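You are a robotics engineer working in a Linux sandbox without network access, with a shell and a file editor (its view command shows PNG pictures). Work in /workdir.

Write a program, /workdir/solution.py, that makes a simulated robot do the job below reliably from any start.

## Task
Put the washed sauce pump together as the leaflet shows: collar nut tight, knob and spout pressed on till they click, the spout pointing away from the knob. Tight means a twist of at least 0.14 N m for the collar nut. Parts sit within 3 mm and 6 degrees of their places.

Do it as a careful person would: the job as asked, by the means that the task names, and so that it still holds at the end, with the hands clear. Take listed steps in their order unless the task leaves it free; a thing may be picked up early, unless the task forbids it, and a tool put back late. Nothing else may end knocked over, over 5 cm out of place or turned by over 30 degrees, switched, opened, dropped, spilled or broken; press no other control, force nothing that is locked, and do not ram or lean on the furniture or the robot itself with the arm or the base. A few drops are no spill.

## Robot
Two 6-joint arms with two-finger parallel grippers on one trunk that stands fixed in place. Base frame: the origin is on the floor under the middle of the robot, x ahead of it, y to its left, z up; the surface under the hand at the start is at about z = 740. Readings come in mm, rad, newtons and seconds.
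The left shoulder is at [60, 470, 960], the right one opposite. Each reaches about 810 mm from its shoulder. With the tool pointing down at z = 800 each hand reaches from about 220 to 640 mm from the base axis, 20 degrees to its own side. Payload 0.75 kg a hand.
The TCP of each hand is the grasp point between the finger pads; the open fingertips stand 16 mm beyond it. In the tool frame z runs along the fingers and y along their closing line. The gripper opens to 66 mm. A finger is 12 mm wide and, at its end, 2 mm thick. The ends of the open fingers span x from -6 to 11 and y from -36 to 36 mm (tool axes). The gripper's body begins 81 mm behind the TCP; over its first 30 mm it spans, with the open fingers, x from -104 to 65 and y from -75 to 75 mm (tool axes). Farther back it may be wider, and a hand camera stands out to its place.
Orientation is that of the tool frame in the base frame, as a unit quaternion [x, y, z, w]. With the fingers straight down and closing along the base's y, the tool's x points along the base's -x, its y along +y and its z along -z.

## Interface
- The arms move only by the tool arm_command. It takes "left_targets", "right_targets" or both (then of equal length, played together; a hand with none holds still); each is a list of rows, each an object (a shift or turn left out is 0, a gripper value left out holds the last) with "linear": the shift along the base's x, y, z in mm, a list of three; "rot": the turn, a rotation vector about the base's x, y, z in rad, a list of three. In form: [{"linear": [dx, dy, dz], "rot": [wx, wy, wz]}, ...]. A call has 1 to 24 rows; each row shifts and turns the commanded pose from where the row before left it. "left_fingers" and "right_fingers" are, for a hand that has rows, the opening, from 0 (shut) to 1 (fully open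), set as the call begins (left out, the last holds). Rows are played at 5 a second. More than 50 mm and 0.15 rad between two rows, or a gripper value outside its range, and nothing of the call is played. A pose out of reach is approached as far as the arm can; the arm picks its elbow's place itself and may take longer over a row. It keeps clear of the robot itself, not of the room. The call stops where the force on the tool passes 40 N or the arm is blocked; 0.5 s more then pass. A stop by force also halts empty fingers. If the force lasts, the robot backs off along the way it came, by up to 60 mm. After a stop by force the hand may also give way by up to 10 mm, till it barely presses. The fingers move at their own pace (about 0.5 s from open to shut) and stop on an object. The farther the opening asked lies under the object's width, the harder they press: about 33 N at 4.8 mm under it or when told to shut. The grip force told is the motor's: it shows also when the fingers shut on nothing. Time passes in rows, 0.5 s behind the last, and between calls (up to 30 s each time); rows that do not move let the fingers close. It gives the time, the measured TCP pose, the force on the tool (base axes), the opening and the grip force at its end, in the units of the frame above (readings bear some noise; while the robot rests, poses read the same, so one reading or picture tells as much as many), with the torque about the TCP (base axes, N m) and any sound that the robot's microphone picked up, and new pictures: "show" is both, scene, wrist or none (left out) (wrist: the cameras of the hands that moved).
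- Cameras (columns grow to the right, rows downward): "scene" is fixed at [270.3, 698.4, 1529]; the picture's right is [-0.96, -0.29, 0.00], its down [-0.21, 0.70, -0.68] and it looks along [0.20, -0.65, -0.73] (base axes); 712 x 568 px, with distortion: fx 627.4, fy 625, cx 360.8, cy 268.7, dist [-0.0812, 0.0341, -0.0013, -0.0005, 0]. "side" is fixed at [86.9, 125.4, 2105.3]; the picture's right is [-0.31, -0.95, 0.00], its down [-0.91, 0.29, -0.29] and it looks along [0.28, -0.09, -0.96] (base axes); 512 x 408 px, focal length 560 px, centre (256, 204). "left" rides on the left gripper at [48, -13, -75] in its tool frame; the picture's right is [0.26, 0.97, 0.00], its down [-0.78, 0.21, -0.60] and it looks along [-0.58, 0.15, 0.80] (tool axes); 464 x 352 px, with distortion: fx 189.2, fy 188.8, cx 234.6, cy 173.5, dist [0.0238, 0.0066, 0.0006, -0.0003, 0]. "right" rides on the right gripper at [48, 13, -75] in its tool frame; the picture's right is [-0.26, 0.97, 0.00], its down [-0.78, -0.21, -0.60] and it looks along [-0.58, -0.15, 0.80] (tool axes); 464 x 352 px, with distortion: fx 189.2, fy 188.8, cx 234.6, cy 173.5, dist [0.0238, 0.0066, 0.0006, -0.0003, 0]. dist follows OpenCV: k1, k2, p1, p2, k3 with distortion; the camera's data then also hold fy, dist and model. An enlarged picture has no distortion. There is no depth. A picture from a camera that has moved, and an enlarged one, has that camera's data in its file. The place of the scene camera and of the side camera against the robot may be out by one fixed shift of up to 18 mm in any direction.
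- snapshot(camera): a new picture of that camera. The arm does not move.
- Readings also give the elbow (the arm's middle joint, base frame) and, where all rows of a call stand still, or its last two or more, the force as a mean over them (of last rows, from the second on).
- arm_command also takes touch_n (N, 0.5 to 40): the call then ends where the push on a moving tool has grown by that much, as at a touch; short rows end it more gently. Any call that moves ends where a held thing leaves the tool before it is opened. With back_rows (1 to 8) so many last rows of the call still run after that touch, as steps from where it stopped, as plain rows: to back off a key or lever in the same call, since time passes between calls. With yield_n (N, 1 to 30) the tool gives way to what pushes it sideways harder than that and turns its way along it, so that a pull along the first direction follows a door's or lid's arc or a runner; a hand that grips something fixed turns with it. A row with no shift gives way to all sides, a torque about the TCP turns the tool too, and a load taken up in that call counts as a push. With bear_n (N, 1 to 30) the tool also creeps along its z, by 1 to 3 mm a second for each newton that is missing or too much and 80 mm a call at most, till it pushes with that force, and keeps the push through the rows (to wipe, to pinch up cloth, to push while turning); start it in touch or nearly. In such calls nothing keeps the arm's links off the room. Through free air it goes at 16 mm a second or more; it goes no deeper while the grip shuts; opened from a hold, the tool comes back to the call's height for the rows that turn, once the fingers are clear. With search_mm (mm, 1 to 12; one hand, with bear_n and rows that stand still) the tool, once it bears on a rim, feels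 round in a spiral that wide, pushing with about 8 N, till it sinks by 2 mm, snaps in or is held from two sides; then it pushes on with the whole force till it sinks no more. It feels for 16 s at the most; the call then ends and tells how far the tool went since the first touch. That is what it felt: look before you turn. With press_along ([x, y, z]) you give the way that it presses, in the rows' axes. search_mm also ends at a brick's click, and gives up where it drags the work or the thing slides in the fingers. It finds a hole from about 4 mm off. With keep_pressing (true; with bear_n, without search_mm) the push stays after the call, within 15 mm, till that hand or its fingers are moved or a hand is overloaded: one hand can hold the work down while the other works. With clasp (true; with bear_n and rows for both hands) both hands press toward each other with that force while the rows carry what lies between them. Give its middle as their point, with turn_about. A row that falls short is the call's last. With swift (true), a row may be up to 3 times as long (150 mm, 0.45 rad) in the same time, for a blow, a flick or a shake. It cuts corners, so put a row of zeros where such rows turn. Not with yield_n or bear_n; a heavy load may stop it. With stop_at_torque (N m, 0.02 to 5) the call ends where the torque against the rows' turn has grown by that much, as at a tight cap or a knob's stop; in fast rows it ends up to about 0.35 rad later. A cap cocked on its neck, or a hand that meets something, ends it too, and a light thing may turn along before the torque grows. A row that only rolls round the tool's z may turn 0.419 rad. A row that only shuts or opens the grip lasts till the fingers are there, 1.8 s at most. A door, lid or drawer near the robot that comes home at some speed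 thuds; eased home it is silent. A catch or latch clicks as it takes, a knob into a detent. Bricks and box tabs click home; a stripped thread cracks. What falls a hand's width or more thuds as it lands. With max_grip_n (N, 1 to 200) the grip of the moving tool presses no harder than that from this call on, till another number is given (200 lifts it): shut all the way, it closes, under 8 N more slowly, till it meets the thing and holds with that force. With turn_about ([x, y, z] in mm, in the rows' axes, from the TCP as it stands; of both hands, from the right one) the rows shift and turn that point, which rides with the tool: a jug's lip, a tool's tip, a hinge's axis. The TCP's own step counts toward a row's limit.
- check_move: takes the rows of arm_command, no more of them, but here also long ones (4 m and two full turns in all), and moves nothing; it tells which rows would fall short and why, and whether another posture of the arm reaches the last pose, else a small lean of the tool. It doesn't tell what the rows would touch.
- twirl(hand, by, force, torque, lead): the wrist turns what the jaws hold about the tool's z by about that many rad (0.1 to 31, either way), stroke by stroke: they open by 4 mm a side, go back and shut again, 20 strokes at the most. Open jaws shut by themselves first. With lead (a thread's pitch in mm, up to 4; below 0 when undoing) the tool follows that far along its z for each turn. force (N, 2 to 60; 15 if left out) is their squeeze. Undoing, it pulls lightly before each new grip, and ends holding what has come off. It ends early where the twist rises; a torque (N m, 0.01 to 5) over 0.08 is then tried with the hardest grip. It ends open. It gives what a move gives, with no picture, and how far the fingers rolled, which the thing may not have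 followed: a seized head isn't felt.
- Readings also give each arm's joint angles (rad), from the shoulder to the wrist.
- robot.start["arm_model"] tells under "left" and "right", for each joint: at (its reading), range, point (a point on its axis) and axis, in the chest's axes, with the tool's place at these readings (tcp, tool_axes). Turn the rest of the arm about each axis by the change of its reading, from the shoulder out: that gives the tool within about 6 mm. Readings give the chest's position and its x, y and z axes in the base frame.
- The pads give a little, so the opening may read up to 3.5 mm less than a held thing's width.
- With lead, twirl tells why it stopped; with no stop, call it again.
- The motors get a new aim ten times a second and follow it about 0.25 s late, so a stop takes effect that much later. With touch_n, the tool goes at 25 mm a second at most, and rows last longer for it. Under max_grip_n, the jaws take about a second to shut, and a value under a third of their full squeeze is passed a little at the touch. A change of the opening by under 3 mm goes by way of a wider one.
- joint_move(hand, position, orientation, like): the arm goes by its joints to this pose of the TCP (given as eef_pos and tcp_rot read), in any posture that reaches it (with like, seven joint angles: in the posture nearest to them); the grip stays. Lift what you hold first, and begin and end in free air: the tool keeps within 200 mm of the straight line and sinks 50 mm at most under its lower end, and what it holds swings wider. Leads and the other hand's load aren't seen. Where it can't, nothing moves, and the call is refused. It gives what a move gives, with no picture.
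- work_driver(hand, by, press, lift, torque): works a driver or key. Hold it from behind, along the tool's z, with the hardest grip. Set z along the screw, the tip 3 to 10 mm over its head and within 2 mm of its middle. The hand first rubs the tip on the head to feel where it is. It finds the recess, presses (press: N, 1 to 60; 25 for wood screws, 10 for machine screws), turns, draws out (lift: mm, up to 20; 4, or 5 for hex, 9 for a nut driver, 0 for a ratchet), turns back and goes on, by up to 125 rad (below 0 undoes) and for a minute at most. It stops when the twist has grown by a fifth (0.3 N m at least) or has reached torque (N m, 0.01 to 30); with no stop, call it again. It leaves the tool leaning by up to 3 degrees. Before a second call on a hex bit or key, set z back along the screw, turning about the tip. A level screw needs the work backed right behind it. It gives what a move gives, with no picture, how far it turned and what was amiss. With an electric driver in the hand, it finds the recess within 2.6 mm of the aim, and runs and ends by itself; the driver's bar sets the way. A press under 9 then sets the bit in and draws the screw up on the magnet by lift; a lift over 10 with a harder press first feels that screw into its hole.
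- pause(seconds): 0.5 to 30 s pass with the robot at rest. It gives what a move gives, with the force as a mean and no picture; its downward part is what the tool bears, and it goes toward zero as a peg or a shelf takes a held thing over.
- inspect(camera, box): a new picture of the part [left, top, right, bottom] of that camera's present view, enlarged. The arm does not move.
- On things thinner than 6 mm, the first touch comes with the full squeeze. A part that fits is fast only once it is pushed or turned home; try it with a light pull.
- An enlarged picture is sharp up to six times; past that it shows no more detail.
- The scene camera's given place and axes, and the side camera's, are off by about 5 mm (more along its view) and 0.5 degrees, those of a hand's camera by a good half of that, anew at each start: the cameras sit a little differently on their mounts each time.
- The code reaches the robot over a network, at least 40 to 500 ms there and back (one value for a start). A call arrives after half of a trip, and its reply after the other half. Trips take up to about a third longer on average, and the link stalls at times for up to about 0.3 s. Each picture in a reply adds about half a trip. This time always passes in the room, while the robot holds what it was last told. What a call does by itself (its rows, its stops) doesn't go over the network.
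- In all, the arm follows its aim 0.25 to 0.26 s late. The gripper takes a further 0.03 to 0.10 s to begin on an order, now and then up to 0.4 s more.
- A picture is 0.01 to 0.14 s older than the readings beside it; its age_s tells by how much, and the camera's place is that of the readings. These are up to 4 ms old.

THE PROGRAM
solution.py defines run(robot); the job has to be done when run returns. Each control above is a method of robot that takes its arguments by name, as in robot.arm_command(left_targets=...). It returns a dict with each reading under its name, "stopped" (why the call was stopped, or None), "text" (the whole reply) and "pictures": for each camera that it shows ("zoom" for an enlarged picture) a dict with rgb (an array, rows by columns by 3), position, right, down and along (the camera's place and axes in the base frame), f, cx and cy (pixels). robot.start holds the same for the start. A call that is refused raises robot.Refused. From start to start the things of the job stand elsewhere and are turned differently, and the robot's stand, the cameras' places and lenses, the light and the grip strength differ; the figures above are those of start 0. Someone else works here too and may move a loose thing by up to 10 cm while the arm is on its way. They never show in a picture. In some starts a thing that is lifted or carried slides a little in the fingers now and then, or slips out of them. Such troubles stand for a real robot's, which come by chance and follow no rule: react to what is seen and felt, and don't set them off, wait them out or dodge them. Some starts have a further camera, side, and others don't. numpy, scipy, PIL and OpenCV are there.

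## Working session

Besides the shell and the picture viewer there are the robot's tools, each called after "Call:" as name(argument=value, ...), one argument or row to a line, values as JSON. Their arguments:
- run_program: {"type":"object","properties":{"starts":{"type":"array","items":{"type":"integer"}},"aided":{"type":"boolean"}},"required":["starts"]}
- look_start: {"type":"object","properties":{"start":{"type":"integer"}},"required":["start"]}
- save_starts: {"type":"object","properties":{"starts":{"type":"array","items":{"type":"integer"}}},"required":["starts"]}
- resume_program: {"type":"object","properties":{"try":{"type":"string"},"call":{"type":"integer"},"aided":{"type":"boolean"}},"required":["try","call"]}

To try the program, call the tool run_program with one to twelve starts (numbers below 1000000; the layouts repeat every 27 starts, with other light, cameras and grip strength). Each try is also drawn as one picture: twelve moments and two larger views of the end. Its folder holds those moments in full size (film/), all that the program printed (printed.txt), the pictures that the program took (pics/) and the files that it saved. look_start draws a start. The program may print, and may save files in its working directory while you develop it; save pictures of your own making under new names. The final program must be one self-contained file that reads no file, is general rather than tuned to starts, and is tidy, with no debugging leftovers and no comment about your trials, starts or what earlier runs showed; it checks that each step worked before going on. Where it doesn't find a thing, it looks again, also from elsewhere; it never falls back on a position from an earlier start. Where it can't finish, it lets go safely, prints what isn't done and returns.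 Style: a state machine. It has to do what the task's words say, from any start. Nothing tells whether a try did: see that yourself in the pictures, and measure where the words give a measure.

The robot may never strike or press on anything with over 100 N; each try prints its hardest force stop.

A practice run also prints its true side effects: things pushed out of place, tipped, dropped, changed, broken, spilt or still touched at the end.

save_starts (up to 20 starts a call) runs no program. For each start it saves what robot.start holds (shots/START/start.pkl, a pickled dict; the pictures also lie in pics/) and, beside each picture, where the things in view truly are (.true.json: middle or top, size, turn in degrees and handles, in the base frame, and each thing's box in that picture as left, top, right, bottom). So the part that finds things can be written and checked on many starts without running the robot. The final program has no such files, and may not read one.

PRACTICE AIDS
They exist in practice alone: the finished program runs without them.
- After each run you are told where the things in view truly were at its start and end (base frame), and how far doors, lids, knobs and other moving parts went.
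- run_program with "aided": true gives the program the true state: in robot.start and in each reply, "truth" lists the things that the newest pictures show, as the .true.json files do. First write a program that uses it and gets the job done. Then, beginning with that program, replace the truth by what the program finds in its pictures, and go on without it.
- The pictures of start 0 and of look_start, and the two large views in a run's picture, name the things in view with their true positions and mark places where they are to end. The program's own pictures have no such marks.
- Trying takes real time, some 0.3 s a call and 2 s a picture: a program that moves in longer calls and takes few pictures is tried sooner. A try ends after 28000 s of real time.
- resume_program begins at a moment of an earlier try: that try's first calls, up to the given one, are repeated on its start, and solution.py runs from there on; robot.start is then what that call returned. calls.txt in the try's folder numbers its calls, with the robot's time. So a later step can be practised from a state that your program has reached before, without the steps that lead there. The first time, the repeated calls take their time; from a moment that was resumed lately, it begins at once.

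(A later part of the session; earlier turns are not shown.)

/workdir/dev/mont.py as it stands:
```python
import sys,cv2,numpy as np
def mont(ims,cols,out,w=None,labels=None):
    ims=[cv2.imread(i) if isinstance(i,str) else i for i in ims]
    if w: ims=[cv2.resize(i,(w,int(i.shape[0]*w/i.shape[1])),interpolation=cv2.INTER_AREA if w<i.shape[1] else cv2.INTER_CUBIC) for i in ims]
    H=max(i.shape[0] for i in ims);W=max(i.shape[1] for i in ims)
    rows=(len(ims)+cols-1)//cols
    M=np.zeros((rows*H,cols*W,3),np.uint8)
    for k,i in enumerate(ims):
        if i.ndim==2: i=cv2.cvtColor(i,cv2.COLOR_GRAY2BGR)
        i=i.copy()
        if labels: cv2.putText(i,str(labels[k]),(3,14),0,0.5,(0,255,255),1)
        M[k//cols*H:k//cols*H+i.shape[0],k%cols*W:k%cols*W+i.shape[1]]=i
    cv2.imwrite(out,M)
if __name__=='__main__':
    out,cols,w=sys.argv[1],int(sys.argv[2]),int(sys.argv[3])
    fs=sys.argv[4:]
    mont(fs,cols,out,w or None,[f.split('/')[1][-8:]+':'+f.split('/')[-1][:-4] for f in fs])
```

Call:
run_program(
  starts=[31,33,35,36,37,38,39,40],
  aided=true,
)

```text
start 31: the program ran to its end; ended at 1290 s after 653 calls; force stops 0; side effects: none; picture: runs/023_start31/film.png
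truly, at the start (base frame, mm): pump body middle [476.0, -210.0, 808.0], turned -115.0 degrees; jar lid middle [346.0, 119.0, 768.0], turned -175.0 degrees; valve ball middle [390.0, -42.0, 766.0], turned 90.0 degrees; valve ball middle [390.0, -95.0, 766.0], turned 90.0 degrees; pump spring middle [307.0, 296.0, 751.0], turned -90.0 degrees; pump plunger middle [425.0, 335.0, 799.0], turned 21.0 degrees; portion ring middle [635.0, 110.0, 746.0], turned -60.0 degrees; portion ring middle [347.0, -214.0, 758.0], turned -73.0 degrees; collar nut middle [319.0, -18.0, 761.0], turned -21.0 degrees; plunger knob middle [490.0, 378.0, 752.0], turned 47.0 degrees; pump spout middle [591.0, -123.0, 762.0], turned -145.0 degrees; sauce jar middle [525.0, 50.0, 799.0], turned -90.0 degrees; draining board middle [475.0, 50.0, 757.0], turned -90.0 degrees
truly, at the end (base frame, mm): pump body middle [523.0, -40.0, 816.0], turned -88.0 degrees; jar lid middle [523.0, -41.0, 856.0], turned -89.0 degrees; pump spring middle [523.0, -17.0, 808.0], turned -108.0 degrees; pump plunger middle [523.0, -16.0, 878.0], turned -20.0 degrees; portion ring middle [523.0, -16.0, 884.0], turned -90.0 degrees; portion ring middle [523.0, -16.0, 896.0], turned 32.0 degrees; collar nut middle [522.0, -16.0, 864.0], turned -127.0 degrees; plunger knob middle [523.0, -16.0, 924.0], turned -90.0 degrees; pump spout middle [526.0, -103.0, 888.0], turned -88.0 degrees; red napkin middle [386.0, 506.0, 765.0], its own corners [[406.0, 493.0, 743.0], [313.0, 586.0, 743.0], [307.0, 543.0, 743.0], [382.0, 458.0, 743.0]], 24% lying open; folded teal t-shirt middle [478.0, -514.0, 769.0], turned -89.0 degrees; folded teal t-shirt middle [495.0, -509.0, 749.0], turned -91.0 degrees
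The pump is put together.

start 33: the program ran to its end; ended at 1266 s after 649 calls; force stops 0; side effects: none; picture: runs/023_start33/film.png
truly, at the start (base frame, mm): pump body middle [561.0, -184.0, 808.0], turned -63.0 degrees; jar lid middle [572.0, 195.0, 768.0], turned 150.0 degrees; valve ball middle [390.0, -92.0, 766.0], turned 90.0 degrees; valve ball middle [390.0, -145.0, 766.0], turned 90.0 degrees; pump spring middle [388.0, 332.0, 764.0], turned -180.0 degrees; pump plunger middle [606.0, 22.0, 799.0], turned -121.0 degrees; portion ring middle [313.0, 240.0, 746.0], turned -5.0 degrees; portion ring middle [346.0, -122.0, 758.0], turned 17.0 degrees; collar nut middle [370.0, 6.0, 766.0], turned -120.0 degrees; plunger knob middle [299.0, 68.0, 751.0], turned 110.0 degrees; pump spout middle [330.0, -225.0, 762.0], turned -1.0 degrees; sauce jar middle [525.0, 0.0, 799.0], turned -90.0 degrees; draining board middle [475.0, 0.0, 757.0], turned -90.0 degrees; red napkin middle [386.0, 456.0, 765.0], its own corners [[406.0, 443.0, 743.0], [313.0, 536.0, 743.0], [307.0, 493.0, 743.0], [382.0, 408.0, 743.0]], 24% lying open
truly, at the end (base frame, mm): pump body middle [484.0, -1.0, 816.0], turned -94.0 degrees; jar lid middle [484.0, -3.0, 856.0], turned -94.0 degrees; pump spring middle [485.0, 23.0, 808.0], turned 37.0 degrees; pump plunger middle [486.0, 22.0, 878.0], turned -84.0 degrees; portion ring middle [486.0, 22.0, 896.0], turned -119.0 degrees; portion ring middle [486.0, 22.0, 884.0], turned 61.0 degrees; collar nut middle [486.0, 22.0, 864.0], turned -175.0 degrees; plunger knob middle [486.0, 22.0, 924.0], turned -109.0 degrees; pump spout middle [480.0, -64.0, 888.0], turned -94.0 degrees; red napkin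 middle [386.0, 456.0, 765.0], its own corners [[406.0, 443.0, 743.0], [313.0, 536.0, 743.0], [307.0, 493.0, 743.0], [382.0, 408.0, 743.0]], 24% lying open; folded teal t-shirt middle [478.0, -564.0, 769.0], turned -89.0 degrees
The pump is put together.

start 35: the program ran to its end; ended at 1801 s after 796 calls; force stops 0; side effects: none; picture: runs/023_start35/film.png
truly, at the start (base frame, mm): pump body middle [623.0, -164.0, 808.0], turned 3.0 degrees; jar lid middle [657.0, 123.0, 768.0], turned 28.0 degrees; valve ball middle [440.0, -142.0, 766.0], turned 90.0 degrees; valve ball middle [440.0, -195.0, 766.0], turned 90.0 degrees; pump spring middle [366.0, 178.0, 762.0], turned -109.0 degrees; pump plunger middle [398.0, 118.0, 799.0], turned 28.0 degrees; portion ring middle [497.0, 172.0, 758.0], turned 155.0 degrees; portion ring middle [536.0, -218.0, 758.0], turned -67.0 degrees; collar nut middle [359.0, -118.0, 754.0], turned -50.0 degrees; plunger knob middle [479.0, 243.0, 763.0], turned 30.0 degrees; pump spout middle [598.0, -298.0, 764.0], turned 57.0 degrees; sauce jar middle [575.0, -50.0, 799.0], turned -90.0 degrees; draining board middle [525.0, -50.0, 757.0], turned -90.0 degrees
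truly, at the end (base frame, mm): pump body middle [577.0, -47.0, 816.0], turned -90.0 degrees; jar lid middle [577.0, -48.0, 856.0], turned -90.0 degrees; valve ball middle [577.0, -24.0, 787.0], turned -35.0 degrees; valve ball middle [577.0, -79.0, 841.0], turned -65.0 degrees; pump spring middle [577.0, -24.0, 808.0], turned 171.0 degrees; pump plunger middle [578.0, -24.0, 878.0], turned 45.0 degrees; portion ring middle [578.0, -24.0, 896.0], turned 107.0 degrees; portion ring middle [578.0, -24.0, 884.0], turned -100.0 degrees; collar nut middle [577.0, -24.0, 864.0], turned -11.0 degrees; plunger knob middle [578.0, -24.0, 924.0], turned -18.0 degrees; pump spout middle [576.0, -110.0, 888.0], turned -92.0 degrees; red napkin middle [436.0, 406.0, 765.0], its own corners [[456.0, 393.0, 743.0], [363.0, 486.0, 743.0], [357.0, 444.0, 743.0], [431.0, 359.0, 743.0]], 24% lying open
The pump is put together.

start 36: the program ran to its end; ended at 1175 s after 648 calls; force stops 0; side effects: none; picture: runs/023_start36/film.png
truly, at the start (base frame, mm): pump body middle [626.0, -260.0, 808.0], turned -79.0 degrees; jar lid middle [608.0, 220.0, 768.0], turned -5.0 degrees; valve ball middle [440.0, -92.0, 766.0], turned 90.0 degrees; valve ball middle [440.0, -145.0, 766.0], turned 90.0 degrees; pump spring middle [351.0, 157.0, 762.0], turned 9.0 degrees; pump plunger middle [486.0, 203.0, 799.0], turned 41.0 degrees; portion ring middle [463.0, 262.0, 758.0], turned -46.0 degrees; portion ring middle [502.0, -254.0, 758.0], turned 30.0 degrees; collar nut middle [388.0, -147.0, 766.0], turned -116.0 degrees; plunger knob middle [394.0, 268.0, 763.0], turned 167.0 degrees; pump spout middle [392.0, -246.0, 762.0], turned 66.0 degrees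; draining board middle [525.0, 0.0, 757.0], turned -90.0 degrees; sauce jar middle [575.0, 0.0, 799.0], turned -90.0 degrees
truly, at the end (base frame, mm): pump body middle [575.0, 2.0, 816.0], turned -92.0 degrees; jar lid middle [575.0, 1.0, 856.0], turned -91.0 degrees; valve ball middle [574.0, -29.0, 841.0], turned -85.0 degrees; valve ball middle [576.0, 26.0, 787.0], turned -112.0 degrees; pump spring middle [576.0, 26.0, 808.0], turned 133.0 degrees; pump plunger middle [576.0, 26.0, 878.0], turned -78.0 degrees; portion ring middle [576.0, 25.0, 896.0], turned -143.0 degrees; portion ring middle [576.0, 25.0, 884.0], turned 5.0 degrees; collar nut middle [576.0, 26.0, 864.0], turned -92.0 degrees; plunger knob middle [576.0, 26.0, 924.0], turned 52.0 degrees; pump spout middle [572.0, -61.0, 888.0], turned -93.0 degrees; red napkin middle [436.0, 456.0, 765.0], its own corners [[456.0, 443.0, 743.0], [363.0, 536.0, 743.0], [357.0, 493.0, 743.0], [432.0, 408.0, 743.0]], 24% lying open
The pump is put together.

start 37: the program ran to its end; ended at 1452 s after 804 calls; force stops 0; side effects: none; picture: runs/023_start37/film.png
truly, at the start (base frame, mm): pump body middle [630.0, -170.0, 806.0], turned 49.0 degrees; jar lid middle [633.0, 259.0, 766.0], turned 172.0 degrees; valve ball middle [390.0, -42.0, 766.0], turned 90.0 degrees; valve ball middle [390.0, -95.0, 766.0], turned 90.0 degrees; pump spring middle [336.0, 199.0, 774.0], turned -159.0 degrees; pump plunger middle [440.0, 264.0, 799.0], turned 9.0 degrees; portion ring middle [453.0, 344.0, 758.0], turned 110.0 degrees; portion ring middle [517.0, -83.0, 758.0], turned -84.0 degrees; collar nut middle [628.0, 104.0, 762.0], turned -147.0 degrees; plunger knob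 middle [337.0, 340.0, 763.0], turned 180.0 degrees; pump spout middle [405.0, 36.0, 764.0], turned 132.0 degrees; sauce jar middle [525.0, 50.0, 799.0], turned -90.0 degrees; draining board middle [475.0, 50.0, 757.0], turned -90.0 degrees; red napkin middle [386.0, 506.0, 765.0], its own corners [[406.0, 493.0, 743.0], [313.0, 586.0, 743.0], [307.0, 543.0, 743.0], [382.0, 458.0, 743.0]], 24% lying open
truly, at the end (base frame, mm): pump body middle [510.0, 47.0, 816.0], turned -88.0 degrees; jar lid middle [509.0, 45.0, 856.0], turned -88.0 degrees; valve ball middle [509.0, 70.0, 787.0], turned 159.0 degrees; valve ball middle [511.0, 15.0, 841.0], turned -125.0 degrees; pump spring middle [510.0, 70.0, 808.0], turned 83.0 degrees; pump plunger middle [510.0, 71.0, 878.0], turned 115.0 degrees; portion ring middle [510.0, 70.0, 884.0], turned 82.0 degrees; portion ring middle [510.0, 70.0, 896.0], turned -85.0 degrees; collar nut middle [509.0, 70.0, 864.0], turned -98.0 degrees; plunger knob middle [510.0, 71.0, 924.0], turned 83.0 degrees; pump spout middle [519.0, -15.0, 888.0], turned -75.0 degrees; red napkin middle [386.0, 506.0, 765.0], its own corners [[406.0, 493.0, 743.0], [313.0, 586.0, 743.0], [307.0, 543.0, 743.0], [382.0, 458.0, 743.0]], 24% lying open; folded teal t-shirt middle [478.0, -514.0, 769.0], turned -89.0 degrees; folded teal t-shirt middle [495.0, -509.0, 749.0], turned -91.0 degrees
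The pump is put together.

start 38: the program ran to its end; ended at 1353 s after 644 calls; force stops 0; side effects: none; picture: runs/023_start38/film.png
truly, at the start (base frame, mm): pump body middle [574.0, -379.0, 808.0], turned -107.0 degrees; jar lid middle [611.0, 163.0, 768.0], turned 168.0 degrees; valve ball middle [390.0, -192.0, 766.0], turned 90.0 degrees; valve ball middle [390.0, -245.0, 766.0], turned 90.0 degrees; pump spring middle [436.0, 121.0, 774.0], turned -7.0 degrees; pump plunger middle [442.0, -128.0, 799.0], turned 127.0 degrees; portion ring middle [607.0, -238.0, 758.0], turned -66.0 degrees; portion ring middle [310.0, -163.0, 746.0], turned -34.0 degrees; collar nut middle [319.0, -29.0, 761.0], turned 79.0 degrees; plunger knob middle [441.0, 172.0, 763.0], turned -66.0 degrees; pump spout middle [435.0, -386.0, 764.0], turned -169.0 degrees; draining board middle [475.0, -100.0, 757.0], turned -90.0 degrees; sauce jar middle [525.0, -100.0, 799.0], turned -90.0 degrees; red napkin middle [386.0, 356.0, 765.0], its own corners [[406.0, 343.0, 743.0], [313.0, 436.0, 743.0], [307.0, 393.0, 743.0], [382.0, 308.0, 743.0]], 24% lying open
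truly, at the end (base frame, mm): pump body middle [525.0, -99.0, 816.0], turned -91.0 degrees; jar lid middle [524.0, -100.0, 856.0], turned -91.0 degrees; pump spring middle [526.0, -75.0, 808.0], turned 46.0 degrees; pump plunger middle [525.0, -75.0, 878.0], turned -173.0 degrees; portion ring middle [525.0, -75.0, 884.0], turned -66.0 degrees; portion ring middle [525.0, -75.0, 896.0], turned -129.0 degrees; collar nut middle [525.0, -75.0, 864.0], turned -39.0 degrees; plunger knob middle [525.0, -75.0, 924.0], turned -156.0 degrees; pump spout middle [524.0, -162.0, 888.0], turned -91.0 degrees; red napkin middle [386.0, 356.0, 765.0], its own corners [[406.0, 343.0, 743.0], [313.0, 436.0, 743.0], [307.0, 393.0, 743.0], [382.0, 308.0, 743.0]], 24% lying open
The pump is put together.

start 39: the program ran to its end; ended at 1494 s after 796 calls; force stops 0; side effects: pump body is still touched; picture: runs/023_start39/film.png
truly, at the start (base frame, mm): pump body middle [590.0, -204.0, 808.0], turned 140.0 degrees; jar lid middle [703.0, 270.0, 768.0], turned -124.0 degrees; valve ball middle [490.0, -42.0, 766.0], turned 90.0 degrees; valve ball middle [490.0, -95.0, 766.0], turned 90.0 degrees; pump spring middle [393.0, 117.0, 762.0], turned 115.0 degrees; pump plunger middle [364.0, -38.0, 747.0], turned 84.0 degrees; portion ring middle [452.0, -127.0, 758.0], turned 94.0 degrees; portion ring middle [527.0, -87.0, 758.0], turned -72.0 degrees; collar nut middle [532.0, 216.0, 766.0], turned -21.0 degrees; plunger knob middle [454.0, 253.0, 763.0], turned -111.0 degrees; pump spout middle [435.0, -191.0, 760.0], turned -48.0 degrees; draining board middle [575.0, 50.0, 757.0], turned -90.0 degrees; sauce jar middle [625.0, 50.0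, 799.0], turned -90.0 degrees
truly, at the end (base frame, mm): pump body middle [625.0, 52.0, 816.0], turned -91.0 degrees; jar lid middle [624.0, 50.0, 856.0], turned -91.0 degrees; valve ball middle [625.0, 76.0, 787.0], turned -39.0 degrees; pump spring middle [626.0, 76.0, 808.0], turned 73.0 degrees; pump plunger middle [625.0, 75.0, 878.0], turned -55.0 degrees; portion ring middle [626.0, 75.0, 884.0], turned 155.0 degrees; portion ring middle [626.0, 75.0, 896.0], turned -61.0 degrees; collar nut middle [625.0, 76.0, 864.0], turned -93.0 degrees; plunger knob middle [625.0, 75.0, 924.0], turned 150.0 degrees; pump spout middle [599.0, 0.0, 889.0], turned -141.0 degrees; sauce jar middle [624.0, 51.0, 799.0], turned -90.0 degrees; draining board middle [575.0, 50.0, 757.0], turned -90.0 degrees; leaflet middle [993.0, 25.0, 873.0], turned -92.0 degrees
TROUBLES spout

start 40: the program ran to its end; ended at 1194 s after 628 calls; force stops 0; side effects: none; picture: runs/023_start40/film.png
truly, at the start (base frame, mm): pump body middle [607.0, -316.0, 808.0], turned -116.0 degrees; jar lid middle [555.0, 81.0, 768.0], turned -176.0 degrees; valve ball middle [390.0, -192.0, 766.0], turned 90.0 degrees; valve ball middle [390.0, -245.0, 766.0], turned 90.0 degrees; pump spring middle [309.0, 195.0, 751.0], turned -89.0 degrees; pump plunger middle [322.0, -42.0, 787.0], turned -174.0 degrees; portion ring middle [378.0, -1.0, 758.0], turned -60.0 degrees; portion ring middle [336.0, -97.0, 758.0], turned -50.0 degrees; collar nut middle [475.0, -242.0, 766.0], turned 79.0 degrees; plunger knob middle [430.0, 86.0, 763.0], turned -137.0 degrees; pump spout middle [297.0, -210.0, 750.0], turned 131.0 degrees; sauce jar middle [525.0, -100.0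, 799.0], turned -90.0 degrees; draining board middle [475.0, -100.0, 757.0], turned -90.0 degrees; red napkin middle [386.0, 356.0, 765.0], its own corners [[406.0, 343.0, 743.0], [313.0, 436.0, 743.0], [307.0, 393.0, 743.0], [382.0, 308.0, 743.0]], 24% lying open; folded teal t-shirt middle [478.0, -664.0, 769.0], turned -89.0 degrees; folded teal t-shirt middle [495.0, -659.0, 749.0], turned -91.0 degrees
truly, at the end (base frame, mm): pump body middle [526.0, -100.0, 816.0], turned -90.0 degrees; jar lid middle [525.0, -101.0, 856.0], turned -90.0 degrees; valve ball middle [526.0, -131.0, 841.0], turned 111.0 degrees; valve ball middle [526.0, -76.0, 787.0], turned 116.0 degrees; pump spring middle [526.0, -76.0, 808.0], turned 50.0 degrees; pump plunger middle [526.0, -76.0, 878.0], turned 65.0 degrees; portion ring middle [526.0, -76.0, 884.0], turned -135.0 degrees; portion ring middle [526.0, -76.0, 896.0], turned -61.0 degrees; collar nut middle [526.0, -76.0, 864.0], turned 18.0 degrees; plunger knob middle [526.0, -76.0, 924.0], turned -173.0 degrees; pump spout middle [526.0, -163.0, 888.0], turned -90.0 degrees; red napkin middle [386.0, 356.0, 765.0], its own corners [[406.0, 343.0, 743.0], [313.0, 436.0, 743.0], [307.0, 393.0, 743.0], [382.0, 308.0, 743.0]], 24% lying open
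The pump is put together.
```

```bash
cd /workdir; W=190 dev/tb 023 'CAMERAS|TUG|RELAY|review'; cp -r src v/src_023
```

```text
== 023_start31 647 FINISH  right t=1269 real=2375 cpu=401 mem=300
 0 CAMERAS scene right left
 6 review 1 81/0.9 60/0.6 67/0.8 74/0.9 0/0.0 76/0.9 62/1.0 86/0.9 83/1.0 87/1.0 87/1.0
 24 review 3 85/1.8 68/1.3 71/1.5 76/1.9 43/1.5 68/1.9 50/2.0 85/2.0 85/1.3 91/2.9 91/3.0
 42 review 5 85/1.9 65/1.6 74/1.6 77/1.9 77/3.1 69/1.8 50/2.0 76/3.0 85/1.3 81/3.9 91/3.0
 42 TUG pump body right t=92
 54 TUG [-0. -90. -0.] [5.9 6.4 -1.9]
 61 review 1 75/0.9 0/0.0 65/0.7 72/0.9 44/0.6 76/1.0 59/1.0 85/0.9 85/1.0 87/1.0 87/1.0
 76 review 3 83/1.8 69/1.2 71/1.5 76/1.9 38/1.3 70/1.8 51/2.0 85/1.9 87/1.5 91/3.0 90/2.9
 94 review 5 83/1.9 69/1.3 72/1.6 77/1.9 60/2.7 66/1.9 51/2.0 73/2.9 86/1.4 90/3.9 90/2.9
592 RELAY [527. -65. 869.]
== 023_start33 643 FINISH  right t=1246 real=2257 cpu=343 mem=306
 0 CAMERAS scene right left
 6 review 1 83/0.9 0/0.0 70/0.8 86/0.9 77/1.0 48/1.0 72/1.0 84/1.0 78/1.0 86/1.0 86/1.0
 26 review 3 83/1.9 64/1.0 81/2.4 77/2.7 79/1.3 41/2.7 71/2.0 81/2.0 81/1.0 90/3.0 89/2.0
 45 review 5 81/3.0 68/1.7 79/3.2 77/2.6 79/1.3 67/2.5 71/2.2 82/2.3 80/1.0 73/3.4 90/3.0
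 45 TUG pump body right t=100
 57 TUG [-45. 0.3 -0.] [2.5 2.4 -2.1]
 64 review 1 83/0.9 0/0.0 68/0.8 85/0.9 79/1.0 81/1.0 73/1.0 86/1.0 79/1.0 86/1.0 86/1.0
 80 review 3 82/2.0 58/0.9 84/2.4 79/2.8 80/1.3 79/1.0 69/2.0 85/2.0 82/1.3 91/3.0 89/2.0
128 RELAY [517. 188. 752.]
== 023_start35 790 FINISH  right t=1778 real=2910 cpu=583 mem=344
 0 CAMERAS scene right left
 6 review 1 77/0.9 0/0.0 64/0.7 76/0.9 81/0.9 81/0.9 71/1.0 85/1.0 74/1.0 86/1.0 86/1.0
 26 review 3 83/1.8 0/0.0 75/1.6 85/1.9 82/1.9 83/1.8 69/1.9 88/2.0 89/2.0 89/2.0 89/3.0
 46 review 5 85/2.9 0/0.0 72/1.6 83/2.8 72/2.9 83/2.0 69/1.9 87/2.3 77/2.9 89/2.0 87/3.0
 65 review 7 85/3.4 0/0.0 74/1.6 84/3.8 75/3.9 84/2.0 69/1.9 86/3.3 82/3.9 89/2.0 89/3.4
 84 review 9 86/4.3 0/0.0 73/1.6 85/4.8 78/4.9 83/2.2 70/1.9 86/3.7 83/4.8 89/2.0 89/3.4
 84 TROUBLE the pump body is nowhere to be seen
    84 true [623 -164 808] t0 y3 mine None
 92 review 1 77/0.9 0/0.0 68/0.8 80/0.9 76/1.0 80/0.9 81/1.0 85/1.0 80/1.0 86/1.0 86/1.0
108 review 3 78/1.0 0/0.0 69/1.1 85/1.9 84/1.9 79/1.8 73/2.0 89/3.0 87/2.0 91/3.0 91/3.0
127 review 5 84/2.0 0/0.0 69/1.3 85/2.9 74/2.9 80/2.0 73/2.0 88/3.2 74/2.9 91/3.0 91/3.0
146 review 7 86/2.5 69/1.6 68/1.2 85/3.8 83/3.4 79/2.0 73/2.0 89/4.3 80/3.9 91/3.0 89/3.6
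165 RELAY [439. 0. 752.]
229 RELAY [439. -60. 752.]
729 RELAY [581. -90. 873.]
== 023_start36 642 FINISH  right t=1154 real=2130 cpu=327 mem=280
 0 CAMERAS scene right left
 6 review 1 82/0.9 67/0.6 77/0.8 70/1.0 72/0.9 61/1.0 73/1.0 83/1.0 78/1.0 86/1.0 85/1.0
 25 review 3 83/1.8 69/1.2 75/1.6 73/1.4 78/1.7 67/1.8 57/2.0 85/2.0 85/2.0 90/2.0 91/3.0
586 RELAY [564. -23. 872.]
== 023_start37 798 FINISH  right t=1431 real=2627 cpu=432 mem=357
 0 CAMERAS scene right left side
 15 review 2 80/1.8 65/1.3 75/1.5 83/1.9 83/2.0 74/1.9 87/2.0 86/2.0 86/1.0 90/2.0 89/2.0
 33 review 4 82/2.3 66/1.9 78/2.2 83/2.9 82/3.9 77/2.7 86/2.0 86/3.0 82/1.1 91/4.0 91/4.0
 33 TUG pump body right t=51
 49 TUG [-15. -0.1 0.] [0.6 -0.6 -4.]
 65 review 2 80/1.8 64/1.3 75/1.5 82/1.9 83/2.0 76/1.8 78/2.0 83/2.0 86/1.0 90/2.0 89/2.0
 80 review 4 82/2.2 68/1.9 78/2.6 83/2.9 83/3.9 72/2.7 79/2.0 85/3.0 83/1.1 91/4.0 91/4.0
 80 TUG pump body right t=128
 92 TUG [0.6 -15. -0.] [6.6 9.4 -2.2]
108 review 2 81/1.8 66/1.3 78/1.5 81/1.9 84/2.0 76/1.8 78/2.0 83/2.0 86/1.0 90/2.0 89/2.0
123 review 4 82/2.3 65/1.9 78/2.5 82/2.9 83/4.0 71/2.7 77/2.0 84/3.0 79/1.1 91/4.0 91/4.0
133 RELAY [392. 136. 752.]
167 TROUBLE the pump body can't be lined up
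   167 true [530 57 907] t27 y-85 mine [530. 44. 901.]
168 RELAY [392. 136. 752.]
182 TROUBLE the pump body is not where it was
   182 true [394 120 808] t0 y-174 mine None
199 review 2 80/1.8 71/1.4 78/1.5 82/1.9 83/1.6 73/1.8 82/2.0 84/2.0 86/1.0 90/2.0 89/2.0
689 RELAY [484. -133. 752.]
705 RELAY [520. 12. 871.]
== 023_start38 638 FINISH  right t=1332 real=2297 cpu=369 mem=302
 0 CAMERAS scene right left
 8 review 1 74/0.9 0/0.0 72/0.8 74/0.9 77/1.0 64/0.9 70/1.0 80/1.0 72/1.0 86/1.0 84/1.0
 27 review 3 83/1.9 0/0.0 66/1.7 68/0.9 82/2.0 72/2.2 75/2.0 82/2.0 78/2.0 90/2.0 89/2.9
 44 review 5 83/1.9 65/1.5 67/1.6 77/1.8 80/3.0 70/2.2 75/2.0 85/3.9 80/2.0 89/3.0 89/2.8
 96 RELAY [558. 142. 752.]
580 RELAY [516. -130. 871.]
== 023_start39 792 TAKE spout left t=1483 real=2579 cpu=472 mem=398
 0 CAMERAS scene right left side
 15 review 2 84/1.9 57/1.3 82/1.6 82/1.9 80/2.0 68/2.0 76/2.0 90/2.0 87/2.0 90/2.0 90/2.0
 33 review 4 84/3.1 62/2.0 84/2.7 82/2.9 79/2.9 66/2.4 76/2.0 91/3.0 84/3.0 91/3.0 91/3.0
 43 RELAY [482. 28. 752.]
 72 RELAY [483. 88. 752.]
 84 TROUBLE the pump body is not where it was
    84 true [489 110 808] t0 y-60 mine None
101 review 2 83/1.9 44/1.2 83/1.6 79/1.9 80/2.0 70/2.0 75/2.0 91/2.0 86/2.0 90/2.0 90/2.0
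118 review 4 86/2.7 49/2.2 85/3.1 80/3.0 80/2.9 61/3.5 76/3.4 89/3.0 84/3.0 91/3.0 92/4.0
138 review 6 86/3.5 49/2.2 83/3.8 80/3.3 80/2.9 65/3.5 75/3.3 89/3.0 81/4.0 91/3.0 92/4.0
690 RELAY [621. 13. 873.]
719 TROUBLE the fingers shut to 22 mm on the spout
   719 true [596 6 889] t0 y-152 mine [592. -4. 891.]
737 review 2 100/1.7
745 TROUBLE the fingers shut to 22 mm on the spout
   745 true [597 3 889] t0 y-147 mine [592. -7. 888.]
763 review 2 100/1.6
771 TROUBLE the fingers shut to 22 mm on the spout
   771 true [599 1 889] t0 y-142 mine [593. -9. 888.]
789 review 2 100/1.6
796 TROUBLE the fingers shut to 23 mm on the spout
   796 true [599 0 889] t0 y-141 mine [594. -10. 889.]
== 023_start40 622 FINISH  right t=1173 real=2165 cpu=350 mem=355
 0 CAMERAS scene right left side
 15 review 2 84/1.8 69/1.2 83/1.7 84/1.9 78/2.0 77/1.8 53/2.0 85/2.0 82/2.0 90/2.0 90/2.0
 35 review 4 84/2.0 70/1.5 83/3.2 85/3.3 78/3.1 75/2.6 55/3.0 87/3.9 85/3.0 92/4.0 92/4.0
 83 RELAY [533. 119. 752.]
567 RELAY [523. -123. 869.]
```

View /workdir/runs/023_start31/film.png

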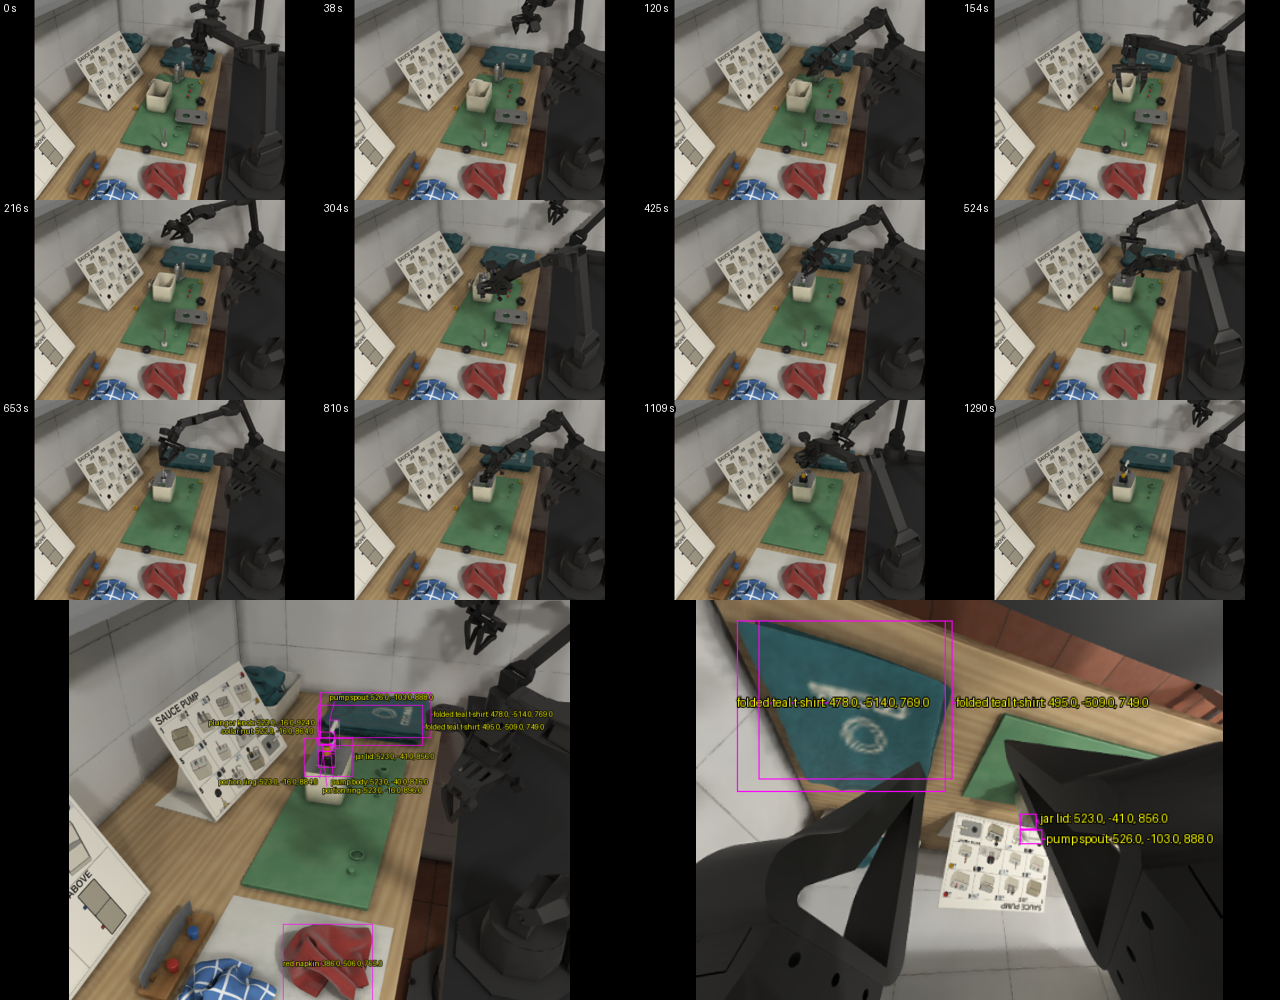

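```bash
cd /workdir; dev/lg 023_start37 680 800 'track|settle' | cut -c1-200
```

```text
682 orient 0.81 [0.6 -0.6 -0.5][-0.3 -0.4 -0.] at [416. -9. 835.] pitch 25
683 loose spout 0.79 50 [-1. -0.8 0.7][-0.7 0. -0.4]
683 pick 10.81 right 24
683 TAKE spout right t=1204
687 grip 22.60 20.10 [1.5 -0.4 0.3] F [-4.4 -6. 1.8]
689 CARRY spout right t=1213
689 RELAY [484. -133. 752.]
691 orient 0.82 [0.1 -1.7 0.3][-0.7 -0.2 -0.1] at [458. -153. 811.] pitch 25
691 PUT spout right t=1219
693 lower 0.84 F [-4.3 -4.1 2.1]
694 grip 40.60 0.00 [0.4 -1.4 0.2] F [-3. -4.2 0.4]
695 PLAN spout right t=1225
695 pick 6.81 right 24
695 true [476 -129 762] t94 y45 mine [484. -133. 764.]
695 APPROACH spout right t=1225
697 orient 0.68 [-0.3 -1.1 -0.7][0.1 0.2 -0.1] at [484. -180. 825.] pitch -44
698 loose spout 0.64 22 [0.2 2.7 -4.1][-8.6 -3. -0.4]
698 pick 6.96 right 24
698 TAKE spout right t=1231
703 grip 22.80 19.70 [-0.1 0.3 0.1] F [-0.4 -0.8 2.5]
705 CARRY spout right t=1240
705 RELAY [520. 12. 871.]
708 orient 0.81 [1.6 -0.2 -0.1][0.4 0.3 0.] at [518. 7. 934.] pitch 54
710 orient 0.75 [-0.7 0.1 -1.2][-0.1 -0.3 -0.1] at [323. 52. 910.] pitch 38
713 gauge 62 78 82 78 [2.4 -1.2 0.6] [2.6 -0.8 -0.6] miss [0.9 -3.7 -20.6][-1. -0.5 -0.6]
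713 PUT spout right t=1257
717 gauge 48 52 73 81 [-1.7 -5.6 -1.] [-4.2 -0.1 -6.4] miss [1.6 11.4 0.6][4.3 0.2 6.3]
722 gauge 59 55 79 74 [-0. 9.3 1.1] [4.5 0.3 -1.6] miss [-0.2 -11. -0.5][-4.7 -0.2 1.6]
725 gauge 47 57 87 77 [0.4 2.4 0.1] [0. 0.3 -3.7] miss [-0.7 -0.8 -0.4][-0. 0.2 3.7]
732 gauge 66 57 86 78 [-0.1 0.2 0.7] [0.2 0.2 -0.3] miss [0.2 1.4 5.5][0.2 -0.4 1.1]
733 stir [-0.5 0.3 4.] F [-14.7 -10.8 -0.4]
734 lower 5.19 F [-11.9 -7.7 0.5]
735 grip 40.80 0.00 [0.9 0.4 0.] F [-8.9 -5.9 0.5]
736 PLAN spout right t=1309
736 pick 1.41 right 24
736 true [479 8 889] t0 y-166 mine [487. 10. 892.]
736 APPROACH spout right t=1309
741 orient 0.66 [3.4 -1.7 -0.1][-0.5 -0.1 -0.1] at [483. 8. 949.] pitch 53
741 pick 1.41 right 24
741 TAKE spout right t=1324
745 grip 22.80 20.10 [0.2 0.4 0.2] F [-4.7 -7.4 1.6]
747 CARRY spout right t=1336
750 orient 0.79 [1.8 -1.5 -0.2][0.5 0.3 -0.] at [522. 3. 942.] pitch 54
753 orient 0.75 [-0.9 -0.6 -0.7][0. -0.3 0.] at [324. 1. 910.] pitch 38
756 gauge 45 76 87 81 [0. -1.7 3.4] [0.3 0. -0.7] miss [-3.2 2.9 -25.2][-0.8 -0.4 -0.]
756 PUT spout right t=1354
759 gauge 38 68 73 79 [-2.2 -0.3 0.6] [0.4 -0.7 1.] miss [2.3 0.2 -0.5][-0.3 1. -0.7]
765 gauge 35 69 79 80 [-0.1 0.1 0.2] [-0.1 -0.8 -1.3] miss [-1.4 -0.3 -0.5][0. 1.1 1.]
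772 gauge 30 71 84 78 [-0.4 -0.1 -0.4] [0.5 -0.1 0.2] miss [-2. -0.2 -0.1][-0.3 0.4 -0.2]
777 gauge 37 42 81 81 [-0.1 -0.3 2.4] [-4.4 0.3 -1.2] miss [0.1 2.1 0.7][4.5 -0.5 0.8]
780 gauge 36 47 82 80 [0.7 1.3 -0.4] [-0.3 -0. 1.3] miss [-0.6 -1.7 0.][0.3 0.5 -1.2]
785 gauge 42 43 78 80 [0.5 1. -0.1] [-1.8 1.9 -1.] miss [0.1 -0.1 0.4][1.6 -1.9 1.1]
786 stir [0.6 0.8 3.9] F [-10.5 -8.1 1.4]
787 lower 6.58 F [1.5 -0.9 4.3]
788 push -4.00 [520.9 4.7 899.3] [-4.2 -5.2 6.5]
789 push -8.00 [521.1 4.9 897.7] [-5.5 -4.8 10.9]
790 push -12.00 [520.8 4.7 896.7] [0. 1.3 7.6]
791 push -16.00 [520.5 4.6 896.] [9.6 6.8 10.9]
792 ! heard: snap
792 push -20.00 [520.2 5.3 892.6] [0.9 2.4 21.4]
793 push -6.67 [520.3 6.2 892.3] [-5.2 -2.5 9.1]
795 grip 40.80 0.00 [0.2 0. 0.7] F [9.3 6.1 -3.4]
796 CHECK spout right t=1431
798 TRUE [509, 45, 799.0] -88.00 | body [1 2] z760 t0 y-88 | lid [0 0] z840 t0 y-88 | ball [0 25] z777 t37 y159 | ball [2 -30] z829 t60 y-125 | spring [1 25] z786 t0 y83 | plunger [1 26] z831 t0 y115 
798 NEXT_STEP spout right t=1431
798 FINISH right t=1431
```

```bash
cd /workdir; ls runs/023_start37/dbg | tail -60 | grep jpg | tr '\n' ' '; cat dev/show.py; python3 dev/show.py 023_start37 4 420 755 756 771 772 784 785 797 798
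```

```text
716.jpg 717.jpg 721.jpg 722.jpg 724.jpg 725.jpg 731.jpg 732.jpg 741.jpg 743.jpg 747.jpg 750.jpg 753.jpg 754.jpg 755.jpg 756.jpg 758.jpg 759.jpg 764.jpg 765.jpg 771.jpg 772.jpg 776.jpg 777.jpg 779.jpg 780.jpg 784.jpg 785.jpg 797.jpg 798.jpg import sys,glob,os,pickle;sys.path.insert(0,'/workdir/dev')
from mont import *
# show.py RUN cols w n n n  (r-prefixed numbers: raw picture; RUN:n for another run)
def rd(r): return sorted(glob.glob(f'/workdir/runs/*{r}'))[-1] if not os.path.isdir(r) else r
def im(n):
    d=rd(n.split(':')[0] if ':' in n else sys.argv[1]);n=n.split(':')[-1]
    if n[0]=='r': return (255*(list(pickle.load(open(f'{d}/rec/{int(n[1:]):03d}.pkl','rb'))[2]['pictures'].values())[0]['rgb'][:,:,::-1]/255)**.65).astype('uint8')
    return cv2.imread(f'{d}/dbg/{int(n):03d}.jpg')
if os.path.exists('/workdir/v/a.png'): os.remove('/workdir/v/a.png')
mont([im(n) for n in sys.argv[4:]],int(sys.argv[2]),'/workdir/v/a.png',int(sys.argv[3]),sys.argv[4:])
```

View /workdir/v/a.png

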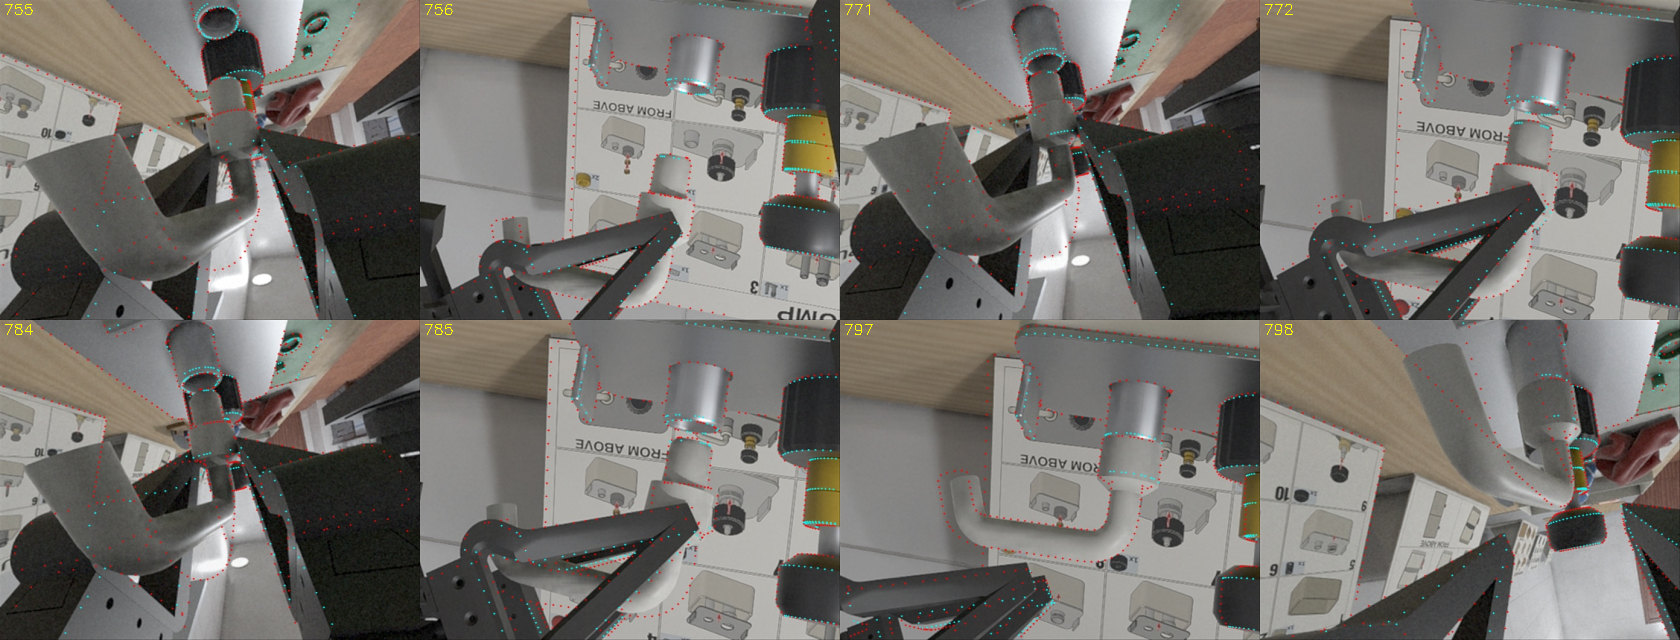

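```bash
cd /workdir; dev/lg 023_start39 680 746 'settle' | cut -c1-170; python3 dev/show.py 023_start39 3 500 $(ls runs/023_start39/dbg | grep jpg | sed 's/.jpg//' | awk '$1>700 && $1<720' | tail -6)
```

```text
683 orient 0.83 [0.2 0.6 -1.6][0.3 0. 0.] at [426. -241. 816.] pitch -29
684 loose spout 0.77 37 [-0.8 -0.1 0.1][0.7 0.2 0.2]
684 pick 24.17 right 12
684 TAKE spout right t=1269
686 track spout 0.85 [-0.4 -0.1 0.][-0.2 -0.2 -0.1]
688 grip 10.60 29.20 [-0.3 0. -0.2] F [-2.9 -3.2 3.]
690 track spout 0.79 [0.4 -0.7 2.4][2.8 -1.6 -1.4]
690 CARRY spout right t=1277
690 RELAY [621. 13. 873.]
693 orient 0.88 [-0.2 0.4 0.9][0.1 0. -0.2] at [588. -10. 959.] pitch 160
693 track spout 0.79 [-0.3 -0.2 0.2][0.4 0.1 -3.]
695 orient 0.84 [0. 1.1 0.9][0.3 0. 0.1] at [444. 96. 915.] pitch 38
695 track jar 0.88 [0.9 0.6 -0.4][0.2 0. 0.]
696 track eye 0.92 [0. -2.8 -0.1][0. -0.1 0.5]
698 gauge 77 81 89 82 [1.4 -0.9 -0.9] [0.9 -0.5 3.4] miss [0.7 -3.6 -21.][-1.5 0. -0.2]
698 PUT spout right t=1290
701 gauge 79 76 85 80 [-0.3 -0.2 0.4] [-0.2 -0.1 0.] miss [-0.7 1.5 -1.6][0.4 0.2 0.8]
705 gauge 73 73 84 80 [-0. 0.1 -0.6] [0.1 -0.1 0.1] miss [0.4 0.2 0.1][-0. -0. -0.1]
706 stir [-0.5 0.1 -0.3] F [-10.1 -6.8 3.7]
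707 lower -0.29 F [-10.4 -4.8 3.8]
708 grip 28.60 0.00 [-0.2 0.1 -0.7] F [-9.9 -5.8 3.7]
709 PLAN spout right t=1319
709 pick 14.34 left 16
709 true [595 6 889] t0 y-152 mine [593. -3. 894.]
709 APPROACH spout right t=1319
714 orient 0.68 [0. -0.2 2.5][0.5 -0.3 0.4] at [577. 27. 910.] pitch 75
714 track jar 0.66 [-1.3 1. 0.][0.3 0.3 0.8]
714 pick 14.34 left 16
714 TAKE spout left t=1335
715 grip 25.00 0.00 [0.1 -0.1 -0.4] F [-5.6 6.5 3.]
717 track jar 0.83 [-0.2 -0.1 0.3][0.1 -0.1 0.3]
719 grip 22.00 29.40 [0.3 0.7 -0.7] F [-7. 6.9 4.]
719 TROUBLE the fingers shut to 22 mm on the spout
719 true [596 6 889] t0 y-152 mine [592. -4. 891.]
719 RECOVER spout left t=1345
720 grip 32.00 0.10 [-0. -0.9 0.4] F [-2.3 1.3 1.9]
721 SURVEY spout left t=1348
737 SEARCH spout t=1358
737 find spout 0 0
737 find spout 0 0
737 review 2 100/1.7
737 MAKE_ROOM spout t=1358
737 PLAN spout t=1358
737 pick 13.86 left 16
737 true [597 3 889] t0 y-147 mine [593. -5. 889.]
737 APPROACH spout t=1358
740 orient 0.79 [-1.6 -0.9 0.1][1.4 -0.2 0.2] at [574. 24. 900.] pitch 74
740 track jar 0.78 [0.2 0.2 -0.][0.2 0.2 -1.]
740 pick 13.86 left 16
740 TAKE spout left t=1381
741 grip 28.10 0.00 [-0.1 -0.7 -0.7] F [-4.8 7.3 2.1]
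743 track jar 0.84 [-2.9 0.4 -0.3][0.3 0.5 1.1]
745 grip 22.30 28.80 [0.3 -0.3 0.3] F [-9.4 7.7 3.5]
745 TROUBLE the fingers shut to 22 mm on the spout
745 true [597 3 889] t0 y-147 mine [592. -7. 888.]
745 RECOVER spout left t=1392
746 grip 32.40 0.00 [0.4 -0.5 0.7] F [-6. 4.1 3.4]
```

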